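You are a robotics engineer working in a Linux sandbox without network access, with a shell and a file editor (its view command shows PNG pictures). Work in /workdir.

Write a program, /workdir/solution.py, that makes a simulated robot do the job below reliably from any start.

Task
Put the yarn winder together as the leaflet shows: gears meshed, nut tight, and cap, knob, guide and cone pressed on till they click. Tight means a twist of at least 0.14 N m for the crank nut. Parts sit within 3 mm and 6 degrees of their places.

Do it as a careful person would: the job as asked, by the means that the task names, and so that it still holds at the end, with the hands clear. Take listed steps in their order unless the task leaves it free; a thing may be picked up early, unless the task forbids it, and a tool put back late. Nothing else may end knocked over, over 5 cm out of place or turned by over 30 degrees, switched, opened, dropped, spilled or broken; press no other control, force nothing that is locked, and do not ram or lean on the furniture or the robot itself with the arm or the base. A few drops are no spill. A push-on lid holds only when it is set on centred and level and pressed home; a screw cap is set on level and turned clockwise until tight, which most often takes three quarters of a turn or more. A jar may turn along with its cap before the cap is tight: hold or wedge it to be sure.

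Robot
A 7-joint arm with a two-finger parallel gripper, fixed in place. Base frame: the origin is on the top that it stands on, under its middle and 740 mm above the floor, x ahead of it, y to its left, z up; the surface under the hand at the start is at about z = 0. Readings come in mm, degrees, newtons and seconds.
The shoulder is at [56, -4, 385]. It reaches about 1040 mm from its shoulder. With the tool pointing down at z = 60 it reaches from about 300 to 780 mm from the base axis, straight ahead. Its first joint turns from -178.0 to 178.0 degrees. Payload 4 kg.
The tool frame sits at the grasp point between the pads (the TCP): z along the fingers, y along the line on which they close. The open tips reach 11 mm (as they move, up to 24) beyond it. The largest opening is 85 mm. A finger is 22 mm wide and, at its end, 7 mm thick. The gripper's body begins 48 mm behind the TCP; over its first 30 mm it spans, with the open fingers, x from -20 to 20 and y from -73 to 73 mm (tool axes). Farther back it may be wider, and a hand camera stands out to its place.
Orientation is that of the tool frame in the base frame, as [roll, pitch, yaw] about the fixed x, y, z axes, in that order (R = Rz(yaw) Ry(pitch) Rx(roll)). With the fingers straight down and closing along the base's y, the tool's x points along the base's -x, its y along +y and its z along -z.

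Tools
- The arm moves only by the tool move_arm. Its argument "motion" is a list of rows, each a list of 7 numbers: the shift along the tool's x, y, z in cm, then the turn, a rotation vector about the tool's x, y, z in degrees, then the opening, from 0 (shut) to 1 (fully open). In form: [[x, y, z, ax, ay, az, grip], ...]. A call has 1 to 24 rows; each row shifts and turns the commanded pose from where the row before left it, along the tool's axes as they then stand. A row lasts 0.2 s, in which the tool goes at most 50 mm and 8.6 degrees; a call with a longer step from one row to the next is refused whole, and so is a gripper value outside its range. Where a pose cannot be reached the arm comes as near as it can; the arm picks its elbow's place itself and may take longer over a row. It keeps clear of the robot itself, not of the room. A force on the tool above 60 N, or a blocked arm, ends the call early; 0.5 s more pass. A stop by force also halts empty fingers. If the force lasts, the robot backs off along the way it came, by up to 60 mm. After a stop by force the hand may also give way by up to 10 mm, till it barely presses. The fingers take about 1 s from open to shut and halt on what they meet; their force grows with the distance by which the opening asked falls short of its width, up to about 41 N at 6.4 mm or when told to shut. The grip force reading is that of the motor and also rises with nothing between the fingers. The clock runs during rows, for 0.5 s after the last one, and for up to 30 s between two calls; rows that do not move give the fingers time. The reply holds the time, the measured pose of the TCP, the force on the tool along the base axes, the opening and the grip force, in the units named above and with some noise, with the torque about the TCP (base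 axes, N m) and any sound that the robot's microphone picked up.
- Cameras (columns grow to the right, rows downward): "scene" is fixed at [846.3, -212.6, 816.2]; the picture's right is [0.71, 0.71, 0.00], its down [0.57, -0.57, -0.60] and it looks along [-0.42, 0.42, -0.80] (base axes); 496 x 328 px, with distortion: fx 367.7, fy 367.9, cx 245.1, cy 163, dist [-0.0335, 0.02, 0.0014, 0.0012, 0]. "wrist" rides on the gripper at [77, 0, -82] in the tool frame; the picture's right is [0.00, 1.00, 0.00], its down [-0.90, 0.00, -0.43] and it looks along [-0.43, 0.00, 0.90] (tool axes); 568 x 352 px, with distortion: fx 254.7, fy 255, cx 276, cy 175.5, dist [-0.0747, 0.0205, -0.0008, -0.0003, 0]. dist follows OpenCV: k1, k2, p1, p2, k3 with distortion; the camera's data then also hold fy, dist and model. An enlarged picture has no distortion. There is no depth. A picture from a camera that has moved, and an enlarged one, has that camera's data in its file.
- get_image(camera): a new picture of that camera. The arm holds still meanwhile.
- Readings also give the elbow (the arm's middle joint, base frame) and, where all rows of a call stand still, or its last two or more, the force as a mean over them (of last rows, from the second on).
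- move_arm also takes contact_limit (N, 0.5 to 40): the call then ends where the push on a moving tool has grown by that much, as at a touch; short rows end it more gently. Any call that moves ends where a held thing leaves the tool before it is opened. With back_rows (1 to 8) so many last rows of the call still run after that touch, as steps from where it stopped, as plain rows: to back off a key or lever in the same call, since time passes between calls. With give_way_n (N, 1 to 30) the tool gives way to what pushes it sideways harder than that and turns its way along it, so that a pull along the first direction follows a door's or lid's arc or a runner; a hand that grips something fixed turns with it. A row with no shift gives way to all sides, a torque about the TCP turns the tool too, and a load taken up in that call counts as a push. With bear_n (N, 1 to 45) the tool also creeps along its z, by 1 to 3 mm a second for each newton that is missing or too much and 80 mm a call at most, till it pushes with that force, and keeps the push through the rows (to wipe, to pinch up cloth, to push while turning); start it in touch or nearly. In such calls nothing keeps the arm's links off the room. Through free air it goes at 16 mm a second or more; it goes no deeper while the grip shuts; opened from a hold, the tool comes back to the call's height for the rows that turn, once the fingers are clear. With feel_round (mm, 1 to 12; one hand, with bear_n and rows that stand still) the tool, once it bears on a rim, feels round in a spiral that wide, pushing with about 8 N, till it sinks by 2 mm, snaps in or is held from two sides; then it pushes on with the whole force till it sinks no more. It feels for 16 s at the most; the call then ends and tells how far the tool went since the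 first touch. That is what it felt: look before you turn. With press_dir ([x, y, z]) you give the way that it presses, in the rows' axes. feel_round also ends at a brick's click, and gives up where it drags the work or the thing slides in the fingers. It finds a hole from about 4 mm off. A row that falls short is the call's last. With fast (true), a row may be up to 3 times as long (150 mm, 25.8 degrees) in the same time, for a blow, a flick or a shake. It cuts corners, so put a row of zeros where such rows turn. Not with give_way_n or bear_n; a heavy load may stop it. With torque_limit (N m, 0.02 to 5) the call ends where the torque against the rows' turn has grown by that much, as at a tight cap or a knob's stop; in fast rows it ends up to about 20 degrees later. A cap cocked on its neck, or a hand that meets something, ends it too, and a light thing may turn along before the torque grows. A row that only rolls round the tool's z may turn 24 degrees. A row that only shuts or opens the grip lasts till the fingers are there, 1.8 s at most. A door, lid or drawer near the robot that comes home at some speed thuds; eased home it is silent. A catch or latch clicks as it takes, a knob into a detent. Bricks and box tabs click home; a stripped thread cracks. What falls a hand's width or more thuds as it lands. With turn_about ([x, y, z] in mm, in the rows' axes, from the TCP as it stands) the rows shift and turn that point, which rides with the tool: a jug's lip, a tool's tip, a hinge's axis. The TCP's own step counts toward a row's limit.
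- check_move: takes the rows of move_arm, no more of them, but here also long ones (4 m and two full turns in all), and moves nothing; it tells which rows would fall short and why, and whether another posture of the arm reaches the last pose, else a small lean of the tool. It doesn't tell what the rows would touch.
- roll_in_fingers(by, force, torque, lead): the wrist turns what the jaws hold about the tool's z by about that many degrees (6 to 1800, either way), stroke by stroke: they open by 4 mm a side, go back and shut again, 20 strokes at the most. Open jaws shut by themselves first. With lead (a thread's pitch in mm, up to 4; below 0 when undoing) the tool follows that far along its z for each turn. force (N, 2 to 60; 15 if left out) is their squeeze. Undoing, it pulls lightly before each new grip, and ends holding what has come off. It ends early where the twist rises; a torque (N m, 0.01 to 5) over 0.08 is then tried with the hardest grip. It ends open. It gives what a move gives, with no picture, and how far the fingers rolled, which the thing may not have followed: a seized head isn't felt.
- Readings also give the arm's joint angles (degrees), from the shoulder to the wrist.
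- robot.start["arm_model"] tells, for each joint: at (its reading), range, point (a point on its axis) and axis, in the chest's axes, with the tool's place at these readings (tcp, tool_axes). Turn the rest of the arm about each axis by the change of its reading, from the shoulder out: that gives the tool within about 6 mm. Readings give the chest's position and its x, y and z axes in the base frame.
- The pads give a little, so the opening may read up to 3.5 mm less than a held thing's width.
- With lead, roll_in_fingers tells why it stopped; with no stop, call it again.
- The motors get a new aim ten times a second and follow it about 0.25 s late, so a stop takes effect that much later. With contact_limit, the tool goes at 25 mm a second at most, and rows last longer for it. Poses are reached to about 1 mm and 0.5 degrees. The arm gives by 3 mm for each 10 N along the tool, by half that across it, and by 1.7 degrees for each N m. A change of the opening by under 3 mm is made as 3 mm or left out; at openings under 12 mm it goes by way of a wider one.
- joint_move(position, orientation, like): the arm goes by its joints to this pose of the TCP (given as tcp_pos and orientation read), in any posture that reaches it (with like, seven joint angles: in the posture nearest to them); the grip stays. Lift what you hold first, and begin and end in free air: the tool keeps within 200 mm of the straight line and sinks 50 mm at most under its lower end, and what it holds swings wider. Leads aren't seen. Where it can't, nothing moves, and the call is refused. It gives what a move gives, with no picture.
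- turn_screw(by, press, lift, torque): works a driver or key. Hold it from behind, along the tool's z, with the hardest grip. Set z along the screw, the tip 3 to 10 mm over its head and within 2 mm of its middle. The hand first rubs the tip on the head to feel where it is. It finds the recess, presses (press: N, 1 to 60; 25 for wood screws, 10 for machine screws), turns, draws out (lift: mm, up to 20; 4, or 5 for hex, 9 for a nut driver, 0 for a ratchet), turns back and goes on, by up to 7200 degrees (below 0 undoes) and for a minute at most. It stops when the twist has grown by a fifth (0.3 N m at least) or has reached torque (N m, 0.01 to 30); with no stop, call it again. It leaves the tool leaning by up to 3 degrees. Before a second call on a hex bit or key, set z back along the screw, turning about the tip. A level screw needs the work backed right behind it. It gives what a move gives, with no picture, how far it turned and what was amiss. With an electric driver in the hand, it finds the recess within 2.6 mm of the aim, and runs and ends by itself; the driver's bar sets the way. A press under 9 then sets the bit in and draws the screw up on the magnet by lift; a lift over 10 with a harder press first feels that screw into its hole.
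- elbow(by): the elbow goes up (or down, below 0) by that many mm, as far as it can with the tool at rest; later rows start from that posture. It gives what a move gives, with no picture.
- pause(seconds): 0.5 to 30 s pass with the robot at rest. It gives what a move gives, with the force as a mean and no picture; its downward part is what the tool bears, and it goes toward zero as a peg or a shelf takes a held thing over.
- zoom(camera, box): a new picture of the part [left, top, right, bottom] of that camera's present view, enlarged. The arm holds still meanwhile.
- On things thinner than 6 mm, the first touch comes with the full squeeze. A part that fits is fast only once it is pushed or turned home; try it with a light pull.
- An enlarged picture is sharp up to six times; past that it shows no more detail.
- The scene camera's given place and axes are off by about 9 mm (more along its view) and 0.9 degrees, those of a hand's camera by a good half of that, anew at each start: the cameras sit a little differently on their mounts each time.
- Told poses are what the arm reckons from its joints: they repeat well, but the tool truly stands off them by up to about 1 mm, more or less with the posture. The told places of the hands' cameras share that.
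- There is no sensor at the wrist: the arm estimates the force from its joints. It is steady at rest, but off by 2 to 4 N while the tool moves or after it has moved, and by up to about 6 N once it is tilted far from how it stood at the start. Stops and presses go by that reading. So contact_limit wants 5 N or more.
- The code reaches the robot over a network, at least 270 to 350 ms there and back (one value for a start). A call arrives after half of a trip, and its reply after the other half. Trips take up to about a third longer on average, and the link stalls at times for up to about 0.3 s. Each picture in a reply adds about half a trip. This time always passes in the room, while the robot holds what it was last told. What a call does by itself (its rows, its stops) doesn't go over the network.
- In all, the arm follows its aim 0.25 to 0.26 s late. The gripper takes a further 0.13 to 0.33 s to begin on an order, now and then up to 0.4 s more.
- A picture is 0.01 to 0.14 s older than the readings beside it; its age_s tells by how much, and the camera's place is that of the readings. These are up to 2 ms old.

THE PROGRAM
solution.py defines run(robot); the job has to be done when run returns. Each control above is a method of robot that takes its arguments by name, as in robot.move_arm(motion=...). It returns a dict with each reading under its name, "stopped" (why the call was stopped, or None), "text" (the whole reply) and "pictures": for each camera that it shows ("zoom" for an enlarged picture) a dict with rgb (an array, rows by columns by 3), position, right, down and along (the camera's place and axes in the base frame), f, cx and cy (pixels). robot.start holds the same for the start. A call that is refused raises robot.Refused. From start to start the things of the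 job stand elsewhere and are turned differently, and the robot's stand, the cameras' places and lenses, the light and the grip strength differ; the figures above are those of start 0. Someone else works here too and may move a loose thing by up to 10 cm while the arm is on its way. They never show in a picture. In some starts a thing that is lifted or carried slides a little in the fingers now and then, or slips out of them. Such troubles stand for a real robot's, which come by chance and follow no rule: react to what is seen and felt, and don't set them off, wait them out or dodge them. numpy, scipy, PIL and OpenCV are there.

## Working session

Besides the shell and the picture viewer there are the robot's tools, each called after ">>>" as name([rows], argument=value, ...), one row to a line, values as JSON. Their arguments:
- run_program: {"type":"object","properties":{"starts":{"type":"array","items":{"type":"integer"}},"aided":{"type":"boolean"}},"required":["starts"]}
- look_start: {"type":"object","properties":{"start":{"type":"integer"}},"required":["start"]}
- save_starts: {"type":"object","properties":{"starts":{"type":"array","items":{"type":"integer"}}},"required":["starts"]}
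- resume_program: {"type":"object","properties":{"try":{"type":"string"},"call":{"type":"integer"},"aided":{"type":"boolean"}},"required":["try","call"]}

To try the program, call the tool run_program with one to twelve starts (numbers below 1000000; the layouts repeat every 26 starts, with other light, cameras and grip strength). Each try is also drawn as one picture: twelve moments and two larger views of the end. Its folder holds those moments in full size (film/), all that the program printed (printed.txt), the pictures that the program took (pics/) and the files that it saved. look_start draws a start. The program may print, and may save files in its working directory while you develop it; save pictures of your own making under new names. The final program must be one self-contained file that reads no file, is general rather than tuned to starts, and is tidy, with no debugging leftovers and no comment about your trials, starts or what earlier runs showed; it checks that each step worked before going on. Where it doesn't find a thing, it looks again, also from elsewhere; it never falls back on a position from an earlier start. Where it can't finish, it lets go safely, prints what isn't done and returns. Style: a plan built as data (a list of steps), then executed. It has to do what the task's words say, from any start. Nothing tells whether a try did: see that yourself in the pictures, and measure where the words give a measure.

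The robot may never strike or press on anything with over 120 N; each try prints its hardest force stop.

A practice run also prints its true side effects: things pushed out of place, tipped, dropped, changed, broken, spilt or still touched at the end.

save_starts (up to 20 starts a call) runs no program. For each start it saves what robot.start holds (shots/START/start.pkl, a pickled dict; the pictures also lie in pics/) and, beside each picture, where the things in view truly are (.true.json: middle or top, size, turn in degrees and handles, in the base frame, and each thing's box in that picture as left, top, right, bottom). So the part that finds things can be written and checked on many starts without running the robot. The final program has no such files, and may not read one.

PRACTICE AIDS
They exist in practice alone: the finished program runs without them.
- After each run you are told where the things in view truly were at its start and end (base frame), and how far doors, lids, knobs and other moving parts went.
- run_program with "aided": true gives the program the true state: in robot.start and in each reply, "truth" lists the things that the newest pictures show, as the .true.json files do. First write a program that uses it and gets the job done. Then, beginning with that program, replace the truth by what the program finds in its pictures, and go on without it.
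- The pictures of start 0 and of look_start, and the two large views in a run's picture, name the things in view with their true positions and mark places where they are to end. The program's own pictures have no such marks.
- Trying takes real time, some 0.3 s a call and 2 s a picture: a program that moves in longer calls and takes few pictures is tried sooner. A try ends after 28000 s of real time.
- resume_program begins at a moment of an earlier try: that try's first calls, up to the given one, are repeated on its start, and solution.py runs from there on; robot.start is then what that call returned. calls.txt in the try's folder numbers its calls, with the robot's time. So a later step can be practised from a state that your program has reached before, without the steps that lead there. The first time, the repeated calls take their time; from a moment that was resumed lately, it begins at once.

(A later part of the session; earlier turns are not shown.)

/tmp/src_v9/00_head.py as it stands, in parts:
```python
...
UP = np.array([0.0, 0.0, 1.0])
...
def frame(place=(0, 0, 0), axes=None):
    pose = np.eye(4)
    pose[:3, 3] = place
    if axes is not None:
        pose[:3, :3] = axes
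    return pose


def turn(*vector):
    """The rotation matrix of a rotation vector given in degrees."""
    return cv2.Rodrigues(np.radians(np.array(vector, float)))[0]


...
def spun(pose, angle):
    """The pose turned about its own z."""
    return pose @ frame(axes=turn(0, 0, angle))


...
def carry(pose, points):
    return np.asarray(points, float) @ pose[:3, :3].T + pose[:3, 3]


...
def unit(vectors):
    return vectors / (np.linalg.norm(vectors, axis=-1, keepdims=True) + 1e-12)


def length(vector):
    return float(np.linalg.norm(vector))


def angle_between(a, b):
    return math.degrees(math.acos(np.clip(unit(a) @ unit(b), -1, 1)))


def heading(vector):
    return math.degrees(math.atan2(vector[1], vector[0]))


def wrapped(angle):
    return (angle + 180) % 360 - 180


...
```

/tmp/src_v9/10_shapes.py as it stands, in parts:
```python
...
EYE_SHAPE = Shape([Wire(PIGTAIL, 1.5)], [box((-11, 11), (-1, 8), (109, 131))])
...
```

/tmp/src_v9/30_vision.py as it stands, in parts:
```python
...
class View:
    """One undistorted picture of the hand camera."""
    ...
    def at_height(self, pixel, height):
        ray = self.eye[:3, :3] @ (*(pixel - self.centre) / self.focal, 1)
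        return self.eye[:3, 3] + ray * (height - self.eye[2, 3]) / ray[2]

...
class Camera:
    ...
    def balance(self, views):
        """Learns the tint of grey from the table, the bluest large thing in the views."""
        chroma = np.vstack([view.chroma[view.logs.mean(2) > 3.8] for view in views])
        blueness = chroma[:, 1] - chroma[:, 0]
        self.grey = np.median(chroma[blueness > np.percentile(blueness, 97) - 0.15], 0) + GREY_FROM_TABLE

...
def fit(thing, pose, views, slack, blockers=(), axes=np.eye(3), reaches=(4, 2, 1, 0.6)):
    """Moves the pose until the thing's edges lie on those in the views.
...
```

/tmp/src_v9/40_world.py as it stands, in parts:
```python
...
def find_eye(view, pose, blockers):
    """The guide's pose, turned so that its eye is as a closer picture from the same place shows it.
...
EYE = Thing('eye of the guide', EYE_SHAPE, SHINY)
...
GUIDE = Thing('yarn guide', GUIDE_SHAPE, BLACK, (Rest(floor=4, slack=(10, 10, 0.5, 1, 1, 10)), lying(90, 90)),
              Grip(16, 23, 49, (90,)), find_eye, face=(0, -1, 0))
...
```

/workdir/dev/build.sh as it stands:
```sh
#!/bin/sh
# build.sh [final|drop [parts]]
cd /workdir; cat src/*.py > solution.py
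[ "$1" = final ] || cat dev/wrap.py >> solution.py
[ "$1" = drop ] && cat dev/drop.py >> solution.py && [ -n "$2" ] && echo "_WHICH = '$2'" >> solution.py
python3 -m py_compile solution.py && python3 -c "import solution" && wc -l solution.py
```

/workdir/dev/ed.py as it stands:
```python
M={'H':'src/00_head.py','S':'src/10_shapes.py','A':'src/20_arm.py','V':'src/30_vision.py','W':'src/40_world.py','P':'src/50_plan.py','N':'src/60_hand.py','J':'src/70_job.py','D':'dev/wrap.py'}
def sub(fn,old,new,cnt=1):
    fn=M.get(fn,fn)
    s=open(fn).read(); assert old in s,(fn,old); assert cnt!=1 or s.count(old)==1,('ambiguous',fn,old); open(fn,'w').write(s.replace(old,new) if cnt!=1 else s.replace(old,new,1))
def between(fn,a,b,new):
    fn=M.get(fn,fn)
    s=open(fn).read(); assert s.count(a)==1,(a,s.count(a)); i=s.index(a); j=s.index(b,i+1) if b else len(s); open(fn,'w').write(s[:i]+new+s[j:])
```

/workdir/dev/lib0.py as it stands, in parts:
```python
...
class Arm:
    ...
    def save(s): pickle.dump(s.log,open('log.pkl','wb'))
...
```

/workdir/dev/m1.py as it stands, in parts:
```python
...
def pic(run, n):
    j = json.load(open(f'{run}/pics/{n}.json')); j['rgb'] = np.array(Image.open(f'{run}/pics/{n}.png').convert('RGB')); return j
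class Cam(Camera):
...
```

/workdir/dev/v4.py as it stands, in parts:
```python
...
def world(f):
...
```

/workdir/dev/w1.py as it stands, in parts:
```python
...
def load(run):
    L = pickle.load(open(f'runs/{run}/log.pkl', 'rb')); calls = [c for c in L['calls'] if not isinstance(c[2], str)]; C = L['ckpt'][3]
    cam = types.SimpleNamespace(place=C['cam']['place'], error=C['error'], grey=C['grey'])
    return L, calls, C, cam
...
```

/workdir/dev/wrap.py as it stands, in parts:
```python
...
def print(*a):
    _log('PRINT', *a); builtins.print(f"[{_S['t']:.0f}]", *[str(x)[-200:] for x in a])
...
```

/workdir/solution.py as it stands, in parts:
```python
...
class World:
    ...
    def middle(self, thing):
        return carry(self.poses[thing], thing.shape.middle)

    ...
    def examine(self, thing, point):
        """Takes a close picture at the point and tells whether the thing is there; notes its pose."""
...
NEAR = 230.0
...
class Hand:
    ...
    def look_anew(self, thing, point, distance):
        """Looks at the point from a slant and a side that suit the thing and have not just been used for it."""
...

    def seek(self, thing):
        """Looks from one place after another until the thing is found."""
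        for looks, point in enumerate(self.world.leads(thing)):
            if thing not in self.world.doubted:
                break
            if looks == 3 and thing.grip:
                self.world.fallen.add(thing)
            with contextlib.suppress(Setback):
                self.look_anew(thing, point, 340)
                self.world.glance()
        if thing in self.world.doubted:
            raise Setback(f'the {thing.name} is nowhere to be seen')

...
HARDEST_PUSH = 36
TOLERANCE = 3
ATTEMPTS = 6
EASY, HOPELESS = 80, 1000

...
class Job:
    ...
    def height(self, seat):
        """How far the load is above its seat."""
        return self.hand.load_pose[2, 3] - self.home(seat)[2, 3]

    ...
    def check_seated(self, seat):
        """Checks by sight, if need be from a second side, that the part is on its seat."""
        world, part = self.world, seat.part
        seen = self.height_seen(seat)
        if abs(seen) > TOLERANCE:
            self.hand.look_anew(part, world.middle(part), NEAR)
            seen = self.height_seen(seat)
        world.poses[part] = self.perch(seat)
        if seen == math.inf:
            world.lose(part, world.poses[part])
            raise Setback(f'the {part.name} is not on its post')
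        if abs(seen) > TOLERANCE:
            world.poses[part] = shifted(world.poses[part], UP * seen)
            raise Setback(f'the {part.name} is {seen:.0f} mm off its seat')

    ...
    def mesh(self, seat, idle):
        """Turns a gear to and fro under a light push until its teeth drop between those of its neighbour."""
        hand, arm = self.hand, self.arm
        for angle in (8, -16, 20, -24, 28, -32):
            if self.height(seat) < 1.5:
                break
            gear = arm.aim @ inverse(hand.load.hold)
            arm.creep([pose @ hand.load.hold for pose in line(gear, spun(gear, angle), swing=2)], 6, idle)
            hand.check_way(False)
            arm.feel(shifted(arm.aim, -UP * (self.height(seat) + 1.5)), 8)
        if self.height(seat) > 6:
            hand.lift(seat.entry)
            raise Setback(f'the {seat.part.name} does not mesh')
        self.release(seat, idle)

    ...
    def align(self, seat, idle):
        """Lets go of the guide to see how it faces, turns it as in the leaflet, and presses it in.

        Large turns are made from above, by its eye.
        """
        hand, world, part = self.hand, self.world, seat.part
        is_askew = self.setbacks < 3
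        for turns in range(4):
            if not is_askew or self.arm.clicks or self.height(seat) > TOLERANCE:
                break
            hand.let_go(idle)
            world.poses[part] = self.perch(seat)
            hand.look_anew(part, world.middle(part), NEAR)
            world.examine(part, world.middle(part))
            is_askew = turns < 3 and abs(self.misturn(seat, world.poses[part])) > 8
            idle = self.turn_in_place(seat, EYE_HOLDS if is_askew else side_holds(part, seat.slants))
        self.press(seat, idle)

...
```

```bash
cd /workdir && cat dev/m1.py; cat > /tmp/ey.py <<'EOF'
import sys, glob, json, numpy as np
for run in ['runs/061_start570', 'runs/073_start1157', 'runs/067_start1138', 'runs/068_start1137', 'runs/069_start1148', 'runs/071_start1153']:
    out = []
    for f in sorted(glob.glob(run + '/pics/*_zoom.json')):
        d = json.load(open(f)); p, a = np.array(d['position']), np.array(d['along'])
        out.append((f[-13:-10], d.get('f', d.get('fx')), p, a))
    print(run, [(n, round(f), p.round().tolist(), a.round(2).tolist()) for n, f, p, a in out[-12:] if f > 700])
EOF
python /tmp/ey.py; grep -n "class Camera" -A75 src/30_vision.py | grep -n "def close" -A22
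```

```text
import sys, json, glob, pickle
sys.path.insert(0, '/workdir')
import numpy as np, cv2
from PIL import Image
from solution import *
import solution as S
def pic(run, n):
    j = json.load(open(f'{run}/pics/{n}.json')); j['rgb'] = np.array(Image.open(f'{run}/pics/{n}.png').convert('RGB')); return j
class Cam(Camera):
    def __init__(s, place): s.place = place; s.error = frame(); s.grey = None
if __name__ == '__main__':
    run = 'runs/063_start1112'
    L = pickle.load(open('runs/065_start1112/log.pkl', 'rb'))
    C = L['ckpt'][3]
    cam = Cam(C['cam']['place'])
    V = lambda n: View(pic(run, f'{n:03d}_zoom'), cam, 0)
    views = [V(n) for n in (4, 6, 9)]
    cam.balance(views); cam.error = C['error']
    w = World(cam); w.views = views + [V(n) for n in (16, 24, 32)]
    w.map_out(C['poses']['base'])
    def show(tag):
        i0, j0 = int((-100 - CORNER[0]) / 8), int((310 - CORNER[1]) / 8)
        print(tag); print('     ', *[f'{CORNER[0] + (i + .5) * 8:4.0f}' for i in range(i0, i0 + 28)])
        for j in range(j0, j0 + 12): print(f'{CORNER[1] + (j + .5) * 8:5.0f}', *[f'{w.unknown[i, j]:4.0f}' for i in range(i0, i0 + 28)])
    show('map')
    for n in (48, 49, 50, 51, 52):
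        v = V(n); p = v.at_height(v.centre, 8.5); p = v.at_height(np.array(v.size[::-1]) / 2, 8.5)
        f = w.recognise(v, KNOB, p)
        print(n, p, f.score, f.support, None if f.pose is None else carry(f.pose, KNOB.shape.middle))
    w.carve(V(47)); show('47')
    w.carve(V(271)); show('271')
    ims = []
    for n in (47, 271, 4, 24):
        v = V(n); rgb = pic(run, f'{n:03d}_zoom')['rgb'].copy()
        free = cv2.morphologyEx(np.uint8(v.likeness(TABLE) > 0.5), cv2.MORPH_CLOSE, np.ones((3, 3), np.uint8))
        _, labels, stats, _ = cv2.connectedComponentsWithStats(free)
        free = (labels > 0) & (stats[labels, cv2.CC_STAT_AREA] > 1500)
        rgb[free] = rgb[free] * (0.5, 1, 0.5)
        ims.append(rgb)
    Image.fromarray(np.vstack([np.hstack(ims[:2]), np.hstack(ims[2:])])).save('out/k.png')
runs/061_start570 [('481', 962, [133.0, -707.0, 258.0], [0.47, 0.44, -0.77]), ('508', 1176, [96.0, -255.0, 198.0], [0.94, -0.0, -0.34])]
runs/073_start1157 [('304', 1140, [598.0, -385.0, 164.0], [0.12, 0.42, -0.9]), ('324', 980, [690.0, -274.0, 208.0], [0.0, 0.65, -0.76]), ('328', 804, [627.0, -305.0, 96.0], [0.35, 0.8, -0.49]), ('350', 927, [711.0, -405.0, 268.0], [0.29, 0.17, -0.94])]
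runs/067_start1138 [('336', 1517, [608.0, 261.0, 310.0], [0.82, -0.0, -0.57]), ('341', 984, [795.0, 291.0, 292.0], [0.07, -0.04, -1.0]), ('368', 1123, [404.0, 131.0, 281.0], [-0.0, 0.65, -0.76])]
runs/068_start1137 [('365', 1216, [404.0, 46.0, 198.0], [0.0, 0.94, -0.33])]
runs/069_start1148 [('344', 929, [866.0, 270.0, 269.0], [0.17, 0.29, -0.94]), ('372', 1080, [554.0, 238.0, 282.0], [-0.56, 0.32, -0.76]), ('389', 1217, [454.0, 97.0, 197.0], [0.0, 0.94, -0.33])]
runs/071_start1153 [('247', 723, [626.0, 308.0, 148.0], [0.35, 0.46, -0.81]), ('263', 936, [588.0, 66.0, 208.0], [-0.56, 0.33, -0.76]), ('268', 762, [452.0, 263.0, 119.0], [0.21, -0.75, -0.62]), ('292', 869, [831.0, 259.0, 270.0], [0.17, 0.29, -0.94])]
21:133-    def close(self, point, radius):
22-134-        """An enlarged picture of a ball about the point."""
23-135-        local = carry(inverse(self.arm.pose @ self.place @ self.error), point)
24-136-        local[2] = max(local[2], 0.5 * length(local))
25-137-        pixel = cv2.projectPoints(local[None], np.zeros(3), np.zeros(3), self.lens, self.distortion)[0][0, 0]
26-138-        half = self.size * np.clip(self.lens[0, 0] * radius * length(local) / local[2] ** 2 / self.size[1], 1 / 12, 0.5)
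27-139-        pixel = np.clip(pixel, half, self.size - half)
28-140-        return self.take([*pixel - half, *pixel + half])
29-141-
30-142-    def balance(self, views):
31-143-        """Learns the tint of grey from the table, the bluest large thing in the views."""
32-144-        chroma = np.vstack([view.chroma[view.logs.mean(2) > 3.8] for view in views])
33-145-        blueness = chroma[:, 1] - chroma[:, 0]
34-146-        self.grey = np.median(chroma[blueness > np.percentile(blueness, 97) - 0.15], 0) + GREY_FROM_TABLE
35-147-
36-148-    def calibrate(self, measured, marks):
37-149-        """Fits the error so that all views agree on a thing that stands on the table.
38-150-
39-151-        `measured` lists each view with the pose that it shows; `marks` are points of the thing.
40-152-        Gives the pose that they agree on, and the misfit that is left.
41-153-        """
42-154-        seen = [(view, view.project(carry(pose, marks)), view.grain(pose[:3, 3])) for view, pose in measured]
43-155-        guess = frame(measured[0][1][:3, 3] * (1, 1, 0), turn(0, 0, heading(measured[0][1][:3, 0])))
```

```bash
cd /workdir && sed -n '346,369p' runs/073_start1157/calls.txt | tr '\n' ';'; echo; cat > /tmp/ey2.py <<'EOF'
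import sys; sys.path.insert(0, '/workdir/dev')
from m1 import *
L = pickle.load(open('runs/070_start1148/log.pkl', 'rb')); place = L['ckpt'][3]['cam']['place']
ims = []
for run, xy, z0, true in (('runs/073_start1157', (810, -348), 4, -47), ('runs/067_start1138', (405, 295), 16.7, 0), ('runs/061_start570', None, 16.7, 0), ('runs/068_start1137', (405, 245), 16.7, 0)):
    ns = sorted(int(f[-13:-10]) for f in glob.glob(run + '/pics/*_zoom.json'))
    print(run, [(n, round(pic(run, f'{n:03d}_zoom')['f'])) for n in ns[-14:]])
for run, n in (('runs/073_start1157', 350), ('runs/067_start1138', 368), ('runs/061_start570', 508), ('runs/068_start1137', 365)):
    ims.append(pic(run, f'{n:03d}_zoom')['rgb'])
h = min(i.shape[0] for i in ims); w = min(i.shape[1] for i in ims); ims = [i[:h, :w] for i in ims]
Image.fromarray(np.vstack([np.hstack(ims[:2]), np.hstack(ims[2:])])).save('out/k.png')
EOF
python /tmp/ey2.py; grep -n "EYE_SHAPE\|EYE_HOLDS" -A3 src/10_shapes.py src/50_plan.py | head -30
```

```text
346 843.6 s move_arm;347 846.0 s move_arm;348 848.1 s move_arm;349 849.8 s move_arm;350 854.1 s joint_move;351 856.9 s joint_move;352 859.8 s joint_move;353 862.3 s joint_move;354 863.5 s move_arm;355 864.7 s move_arm;356 867.6 s move_arm;357 869.2 s move_arm;358 870.8 s move_arm;359 872.5 s move_arm;360 874.1 s move_arm;361 875.7 s move_arm;362 877.3 s move_arm;363 879.1 s move_arm;364 881.0 s move_arm;365 883.2 s move_arm;366 885.2 s move_arm;367 887.6 s joint_move;368 892.2 s joint_move;369 894.6 s move_arm;
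runs/073_start1157 [(300, 1449), (301, 237), (304, 1140), (321, 570), (324, 980), (325, 237), (328, 804), (349, 388), (350, 927), (351, 237), (357, 257), (383, 413), (384, 237), (389, 292)]
runs/067_start1138 [(333, 410), (334, 404), (335, 592), (336, 1517), (340, 399), (341, 984), (342, 237), (347, 265), (367, 399), (368, 1123), (374, 259), (389, 423), (390, 237), (395, 293)]
runs/061_start570 [(442, 368), (443, 1032), (444, 237), (449, 237), (480, 369), (481, 962), (482, 237), (486, 268), (507, 369), (508, 1176), (513, 237), (528, 392), (529, 237), (535, 276)]
runs/068_start1137 [(348, 387), (349, 1072), (352, 381), (364, 387), (365, 1216), (371, 249), (387, 414), (388, 237), (394, 280), (404, 237), (405, 526), (408, 412), (409, 237), (415, 283)]
src/10_shapes.py:230:EYE_SHAPE = Shape([Wire(PIGTAIL, 1.5)], [box((-11, 11), (-1, 8), (109, 131))])
src/10_shapes.py-231-GUIDE_SHAPE = Shape(
src/10_shapes.py-232-    [Lathe([(0, 0), (3.4, 0), (4.5, 1.1), (4.5, 16), (8, 16), (8, 49), (3.5, 55), (1.7, 55), (1.7, 109), (0, 109)])],
src/10_shapes.py:233:    [drum(4.5, 0, 16), drum(8, 16, 53), drum(1.8, 53, 109), *EYE_SHAPE.solids])
src/10_shapes.py-234-CONE_SHAPE = Shape(
src/10_shapes.py-235-    [Lathe([(0, 0), (41.8, 0), (41.8, 4.1), (17.8, 4.1), (14.6, 83), (16, 84), (16, 88), (14, 90), (0, 90)], BARREL),
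src/10_shapes.py-236-     Lathe(bore_mouth(5.2, 13) + [(10.45, 0), (10.45, 28), (0, 28)])],
--
src/50_plan.py:59:EYE_HOLDS = Holds(21, np.array([frame((0, 4, 113 + fingertip(21)), turn(0, 0, angle) @ DOWN) for angle in (-90, 90)]),
src/50_plan.py-60-                  np.zeros(2))
src/50_plan.py-61-
src/50_plan.py-62-
```

View /workdir/out/k.png

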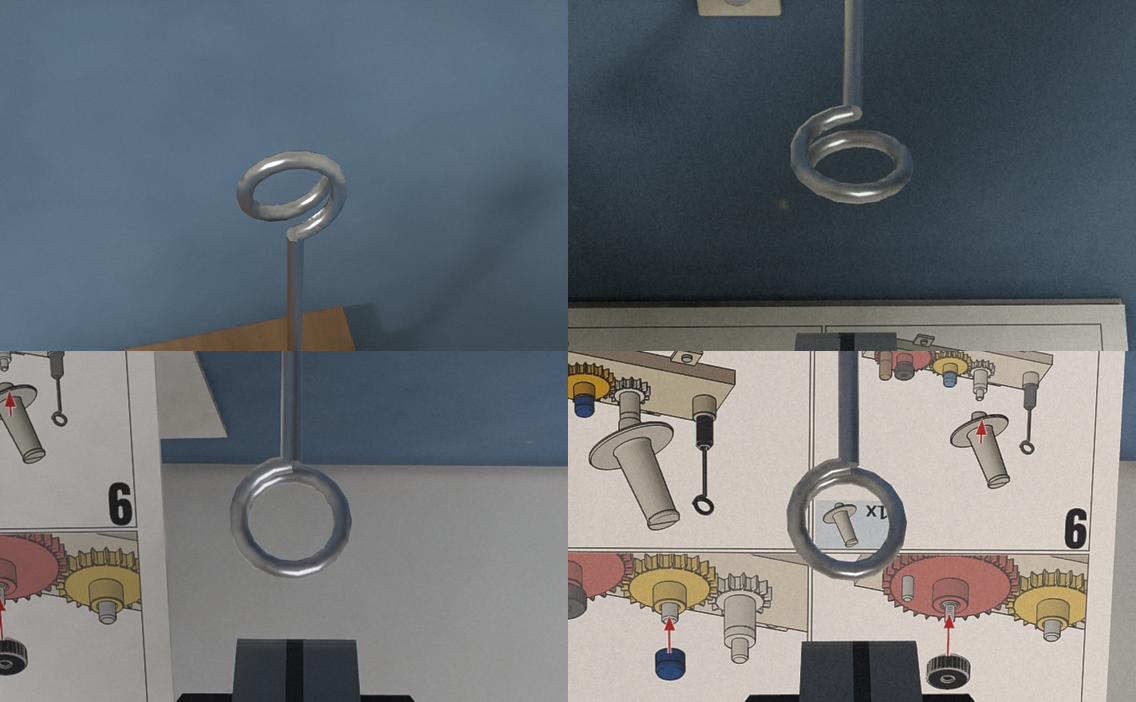

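```bash
cd /workdir && sed -n 283,314p runs/071_start1153/log.txt | cut -c1-200; cat > /tmp/gs.py <<'EOF'
import glob
rows = []
for f in sorted(glob.glob('runs/0[4-7]*/log.txt')):
    t = open(f).read()
    if '===== press in the guide' not in t or '===== press on the cone' not in t: continue
    s = t.split('===== press in the guide')[1].split('===== press on the cone')[0].split('\n')
    idx = [i for i, l in enumerate(s) if 'threaded' in l]
    if not idx: continue
    i = idx[-1]
    h = float(s[i].split('threaded')[1].split()[0])
    clicked = any('heard' in l for l in s[i - 2:i])
    looks = sum('look for yarn' in l for l in s[i:])
    rows.append((h, clicked, looks, f[5:-8]))
rows.sort()
print(len(rows), 'skipped', sum(r[2] == 0 for r in rows))
print([(r[0], int(r[1]), r[2]) for r in rows])
EOF
python /tmp/gs.py
```

```text
[ 643.3 #246] look for yarn guide [887.6 357.9  69.4] 230.0
[ 644.8 #247]     move_ 2  [677.3 206.9  88.4] tilt 63 F [-3.2 -2.2  2.5] g 25.5  
[ 648.3 #248]     joint 0  [832.  261.8 156.2] tilt 45 F [-0.5 -2.6  1.4] g 25.5 [  6  70   1  50 -55  45  89] 
[ 650.1 #249]     move_ 2  [832.1 261.8 156.3] tilt 45 F [-0.6 -2.8  1.3] g 0.0  
[ 650.1 #251] recognise yarn guide [887.6 357.9  69.4] s=0.47 sup=37 at [886.7 357.8  69.4] tilt 0.6 err [-0.3  0.8  0.4] ttilt 0
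[ 650.1 #252] TAKE yarn guide cost -5 width 16 tilts 53 54 to [455.  294.3  16.7] hold [-12.8  -3.4  50.2]
[ 656.3 #253]     joint 0  [845.1 306.5  92.7] tilt 43 F [-0.7 -2.6  4.6] g 0.0 [ 17  71  -2  59 -46  13  59] 
[ 658.9 #254]     joint 0  [830.6 345.7  87.1] tilt 53 F [ 0.  -3.   1.8] g 0.0 [ 30  72   2  68 -47 -17  34] 
[ 660.7 #255]     move_ 2  [830.6 345.5  86.8] tilt 54 F [-1.1 -4.   2. ] g 24.7  
[ 660.7 #256] measure yarn guide s=0.57 sup=52 at [887.5 357.2  69.4] tilt 0.7 err [0.5 0.2 0.4] ttilt 0 moved [0.78, -0.6, -0.04] [ 0.3 -0.1 -0. ]
[ 662.5 #257]     move_ 2  [842.6 347.6  78. ] tilt 54 F [ 0.5 -3.   1.7] g 24.7  
[ 665.1 #258]     move_ 8 {'contact_limit': 9} [874.7 354.6  54.1] tilt 54 F [-0.2 -2.5  1.6] g 24.7  
[ 666.5 #259]     move_ 1  [874.7 354.6  54.5] tilt 54 F [-0.4 -2.4  1.6] g 15.6  
[ 668.1 #260]     move_ 3  [874.5 354.7  77.6] tilt 54 F [ 1.1 -3.8  2.8] g 15.6  
[ 669.7 #261]     move_ 2  [874.8 355.2 102.7] tilt 54 F [-0.2 -2.7  0.5] g 15.6  
[ 672.1 #262]     joint 0  [733.6 362.  109.2] tilt 53 F [ 0.8 -2.8  1.2] g 15.6 [ 42  64   9  85 -53 -24  24] 
[ 674.4 #263]     joint 0  [561.5 382.3 151.6] tilt 54 F [-0.8 -4.   1.4] g 15.6 [ 51  53   1 114 -43 -44  11] 
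[ 676.8 #264]     joint 0  [442.5 291.2 106.9] tilt 54 F [ 0.5 -1.5  0.7] g 15.6 [ 58  62   0 138 -36 -69 -14] 
[ 678.0 #265]     move_ 2  [442.4 291.3 101.1] tilt 54 F [-0.5 -4.1  2.1] g 15.6  
[ 679.3 #266]     move_ 2  [442.6 291.2  93.3] tilt 54 F [ 0.4 -4.   1.1] g 15.6  
[ 682.7 #267]     move_ 12 {'contact_limit': 8} [442.3 291.4  70.6] tilt 54 F [ 0.  -2.4  2.9] g 15.6  ['stopped in row 12: the force on the tool changed by as much as was asked; the commanded pose no
[ 682.7 #267] threaded 3.3 off [-0.1  0.4]
[ 684.3 #268]     move_ 4  [442.6 291.4  70.6] tilt 54 F [-2.7 -3.4  7.2] g 15.6  
[ 686.0 #269]     move_ 4  [442.5 291.5  70.4] tilt 54 F [-4.3 -4.3 12.8] g 15.6  
[ 687.6 #270]     move_ 4  [442.4 291.5  70.3] tilt 54 F [-5.  -5.2 16.6] g 15.6  
[ 689.3 #271]     move_ 4  [442.2 291.4  70.2] tilt 55 F [-5.1 -4.4 19.6] g 15.6  
[ 691.0 #272]     move_ 4  [442.3 291.4  69. ] tilt 55 F [-5.3 -5.  23.1] g 15.6  ['heard: snap']
[ 691.0 #272] let go at [455.4 294.9  18.6] in base [-119.9    0.6   18.6]
[ 693.0 #273]     move_ 6  [442.1 291.4  69. ] tilt 55 F [ 2.5 -2.7 11.1] g 15.6  
[ 694.8 #274]     move_ 1  [442.1 291.3  68.9] tilt 55 F [ 0.2 -2.4  2.2] g 24.3  
[ 697.1 #275]     move_ 7  [395.9 279.2  96.9] tilt 54 F [ 1.  -3.6  0.6] g 24.7  
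[ 697.1 #275] ===== press on the cone cpu 47
31 skipped 3
[(-0.9, 0, 2), (-0.8, 1, 0), (-0.3, 0, 1), (-0.1, 0, 1), (0.2, 0, 1), (0.3, 0, 1), (0.3, 0, 1), (0.3, 0, 1), (0.3, 0, 1), (0.3, 0, 1), (0.3, 0, 2), (0.4, 0, 1), (0.4, 0, 2), (0.4, 0, 2), (0.5, 0, 1), (0.5, 0, 1), (0.5, 0, 1), (0.6, 0, 1), (0.6, 0, 1), (0.6, 0, 1), (0.6, 0, 1), (0.6, 0, 1), (0.6, 0, 2), (0.6, 0, 2), (0.6, 0, 2), (0.7, 0, 1), (0.8, 0, 2), (1.0, 0, 1), (1.5, 0, 2), (3.3, 0, 0), (3.7, 0, 0)]
```

```bash
cd /workdir && cat > /tmp/gy2.py <<'EOF'
import sys; sys.path.insert(0, '/workdir/dev')
from m1 import *
rows = []
for f in sorted(glob.glob('runs/0[4-7]*/log.pkl')):
    try: D = pickle.load(open(f, 'rb'))
    except Exception as e: continue
    if not D.get('ckpt') or not D['truth']: continue
    off = D['ckpt'][0]['call']
    calls = [c for c in D['calls'] if not isinstance(c[2], str)]
    seen = set()
    for n, name, pose, score, err in D['fits']:
        if name != 'yarn guide' or pose is None or score < 0.3 or n - off >= len(calls): continue
        nxt = calls[n - off]
        if nxt[0] != 'zoom': continue
        t = [t for t in calls[n - 1 - off][2].get('truth', None) or [] if t['name'] == 'yarn guide']
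        if not t or t[0]['tilt'] > 3: continue
        key = [k for k in t[0] if 'turn' in k or 'yaw' in k][0]
        p = nxt[2]['pictures']['zoom']; eye = carry(pose, EYE_SHAPE.middle); back = np.array(p['position']) - eye
        loc = unit(back) @ pose[:3, :3]
        rows.append((angle_between(back, UP), math.degrees(math.atan2(loc[0], -loc[1])), length(back), wrapped(heading(pose[:3, 0]) - t[0][key]), f[5:-8]))
R = np.array([r[:4] for r in rows]); print(len(R))
for lo, hi in ((0, 20), (20, 35), (35, 50), (50, 65), (65, 95)):
    for alo, ahi in ((0, 25), (25, 65), (65, 115), (115, 181)):
        m = (R[:, 0] >= lo) & (R[:, 0] < hi) & (abs(R[:, 1]) >= alo) & (abs(R[:, 1]) < ahi) & (R[:, 2] < 240)
        if m.any(): print(f'slant {lo}-{hi} az {alo}-{ahi} n={m.sum()} mean {R[m, 3].mean():.1f} rms {np.sqrt((R[m, 3] ** 2).mean()):.1f} max {abs(R[m, 3]).max():.1f}')
L = pickle.load(open('runs/070_start1148/log.pkl', 'rb')); place = L['ckpt'][3]['cam']['place']
for run, n, foot in (('runs/067_start1138', 368, (405, 295, 16.7)), ('runs/073_start1157', 350, (810, -348, 4))):
    cam = Cam(place); V = lambda n: View(pic(run, f'{n:03d}_zoom'), cam, 0)
    ns = sorted(int(f[-13:-10]) for f in glob.glob(run + '/pics/*_zoom.json')); cam.balance([V(k) for k in ns[:3]])
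    v0 = V(n - 1); v = V(n); cam.close = lambda p, r: v
    c = v0.at_height(np.array(v0.size[::-1]) / 2, foot[2] + 65); print(run, c)
    yaw = 0 if n == 368 else -47
    g = max((fit(GUIDE, frame(c - UP * 65 + np.array(d), turn(0, 0, yaw)), [v0], (8, 8, .5, 1, 1, 3), []) for d in itertools.product((-4, 0, 4), (-4, 0, 4), (0,))), key=lambda f: f.support)
    print(g.score, g.pose[:3, 3], heading(g.pose[:3, 0]), '->', heading(find_eye(v0, g.pose, [])[:3, 0]))
    print([(round(heading(x.pose[:3, 0]), 1), round(x.support, 1)) for x in sorted((fit(EYE, spun(g.pose, a), [v], (1.5, 1.5, 1, .3, .3, 8), [], g.pose[:3, :3], reaches=(2, 1, .6, .6)) for a in range(0, 360, 12)), key=lambda f: -f.support)[:6]])
EOF
timeout 560 python /tmp/gy2.py
```

```text
174
slant 20-35 az 25-65 n=1 mean -2.5 rms 2.5 max 2.5
slant 20-35 az 115-181 n=1 mean -0.1 rms 0.1 max 0.1
slant 35-50 az 0-25 n=15 mean 0.1 rms 0.6 max 1.6
slant 35-50 az 25-65 n=22 mean 0.3 rms 0.6 max 1.4
slant 35-50 az 65-115 n=12 mean -8.3 rms 33.2 max 111.9
slant 35-50 az 115-181 n=11 mean 13.0 rms 94.0 max 179.8
slant 50-65 az 0-25 n=1 mean 1.4 rms 1.4 max 1.4
slant 50-65 az 25-65 n=14 mean 0.4 rms 0.6 max 0.9
slant 50-65 az 115-181 n=2 mean -0.5 rms 0.6 max 0.7
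slant 65-95 az 0-25 n=6 mean -20.8 rms 55.1 max 134.9
slant 65-95 az 25-65 n=11 mean -0.6 rms 1.2 max 3.2
slant 65-95 az 115-181 n=1 mean -1.6 rms 1.6 max 1.6
runs/067_start1138 [412.06473521 248.80818737  81.7       ]
0.3543990216510354 [413.09705046 251.21246111  16.7158839 ] 0.0013107440156266941 -> 178.2341265525118
[(177.8, np.float64(26.5)), (178.7, np.float64(26.2)), (-173.5, np.float64(16.0)), (-159.8, np.float64(13.1)), (23.2, np.float64(12.0)), (160.7, np.float64(11.6))]
runs/073_start1157 [ 810.26788188 -344.2785129    69.        ]
0.48890689600551984 [ 810.55134552 -344.71526931    3.94414382] -46.99379354090934 -> -46.52127410845562
[(-46.7, np.float64(50.9)), (-46.4, np.float64(50.9)), (-44.6, np.float64(41.5)), (120.3, np.float64(13.5)), (-65.0, np.float64(13.1)), (-28.0, np.float64(12.0))]
```

```bash
cd /workdir && cat >> /tmp/gs.py <<'EOF'
print([r for r in rows if r[2] == 0])
for r in rows:
    if r[1]:
        t = open(f'runs/{r[3]}/log.txt').read().split('===== press in the guide')[1].split('===== press on the cone')[0].split('\n')
        print('\n'.join(l[:210] for l in t if 'TAKE' in l or 'PRINT' in l)); print('\n'.join(l[:250] for l in t[-12:]))
EOF
python /tmp/gs.py | tail -n +3
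```

```text
[(-0.8, True, 0, '047_start1041'), (3.3, False, 0, '071_start1153'), (3.7, False, 0, '065_start1112')]
[ 669.5 #246] TAKE yarn guide cost -3 width 16 tilts 55 54 to [404.4 244.9  16.7] hold [-9.2  0.  50.2]
[ 694.4 #257]     joint 0  [515.3 333.1 152. ] tilt 54 F [-1.3  1.5 -0.8] g 15.9 [ 59  52   1 117 -66 -49  12] 
[ 697.1 #258]     joint 0  [394.9 244.7 106.8] tilt 54 F [-2.8 -0.1  0.3] g 15.9 [ 71  62   1 139 -59 -62 -22] 
[ 698.4 #259]     move_ 2  [394.8 244.6 101.5] tilt 54 F [-1.9  0.7  1.1] g 15.6  
[ 699.6 #260]     move_ 2  [394.8 244.6  93.4] tilt 54 F [-1.9 -0.4  0. ] g 15.6  
[ 701.8 #261]     move_ 12 {'contact_limit': 8} [395.6 245.2  84.5] tilt 55 F [1.2 0.7 0. ] g 15.6  ['stopped in row 7: the force on the tool changed by as much as was asked; the commanded pose now lies on the ro']
[ 705.1 #262]     move_ 3 {'bear_n': 10, 'feel_round': 4} [397.1 244.7  66.6] tilt 54 F [-0.6  0.3  0.2] g 15.6  ['the tool went since the first touch: [0.8, -0.1, -17.4]', 'heard: snap', 'stopped in row 3: it sank and bears again, or is held from tw
[ 705.1 #262] threaded -0.8 off [2.4 0.2]
[ 705.1 #262] let go at [406.7 245.1  15.9] in base [-118.     0.2   15.9]
[ 706.5 #263]     move_ 3  [397.1 244.7  66.6] tilt 54 F [-0.7  0.6  0.1] g 15.6  
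[ 707.7 #264]     move_ 1  [397.  244.8  66.5] tilt 54 F [-1.9  0.3 -0.6] g 24.9  
[ 709.9 #265]     move_ 7  [352.5 244.9  98.9] tilt 54 F [-2.7  1.4  0.3] g 24.9  
[ 709.9 #265] 
```

```bash
cd /workdir && cat > /tmp/e3.py <<'EOF'
import sys; sys.path.insert(0, '/workdir/dev')
from ed import *
sub('J', "TOLERANCE = 3\n", "TOLERANCE = 3\nSLIPPAGE = 6  # how much too high a part may seem because it has slid in the fingers\n")
sub('J', "        if self.height(seat) > 6:\n", "        if self.height(seat) > SLIPPAGE:\n")
sub('J', "self.arm.clicks or self.height(seat) > TOLERANCE:", "self.arm.clicks or self.height(seat) > SLIPPAGE:")
sub('J', '''            hand.look_anew(part, world.middle(part), NEAR)
            world.examine(part, world.middle(part))
''', '''            hand.look_afresh(part)
            world.examine(part, world.middle(part))
''')
sub('N', '''    def seek(self, thing):
''', '''    def look_afresh(self, thing):
        """Looks at the thing from close by and from its best side, whichever sides were used before."""
        self.rays.pop(thing, None)
        self.look_anew(thing, self.world.middle(thing), NEAR)

    def seek(self, thing):
''')
EOF
python /tmp/e3.py && dev/build.sh final && diff solution.py /tmp/final_v9.py; awk 'length > 120' solution.py; cp solution.py /tmp/final_v10.py; rm -rf /tmp/src_v10; cp -r src /tmp/src_v10
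```

```text
2143 solution.py
1642,1646d1641
<     def look_afresh(self, thing):
<         """Looks at the thing from close by and from its best side, whichever sides were used before."""
<         self.rays.pop(thing, None)
<         self.look_anew(thing, self.world.middle(thing), NEAR)
< 
1775d1769
< SLIPPAGE = 6  # how much too high a part may seem because it has slid in the fingers
1989c1983
<         if self.height(seat) > SLIPPAGE:
---
>         if self.height(seat) > 6:
2026c2020
<             if not is_askew or self.arm.clicks or self.height(seat) > SLIPPAGE:
---
>             if not is_askew or self.arm.clicks or self.height(seat) > TOLERANCE:
2030c2024
<             hand.look_afresh(part)
---
>             hand.look_anew(part, world.middle(part), NEAR)
```

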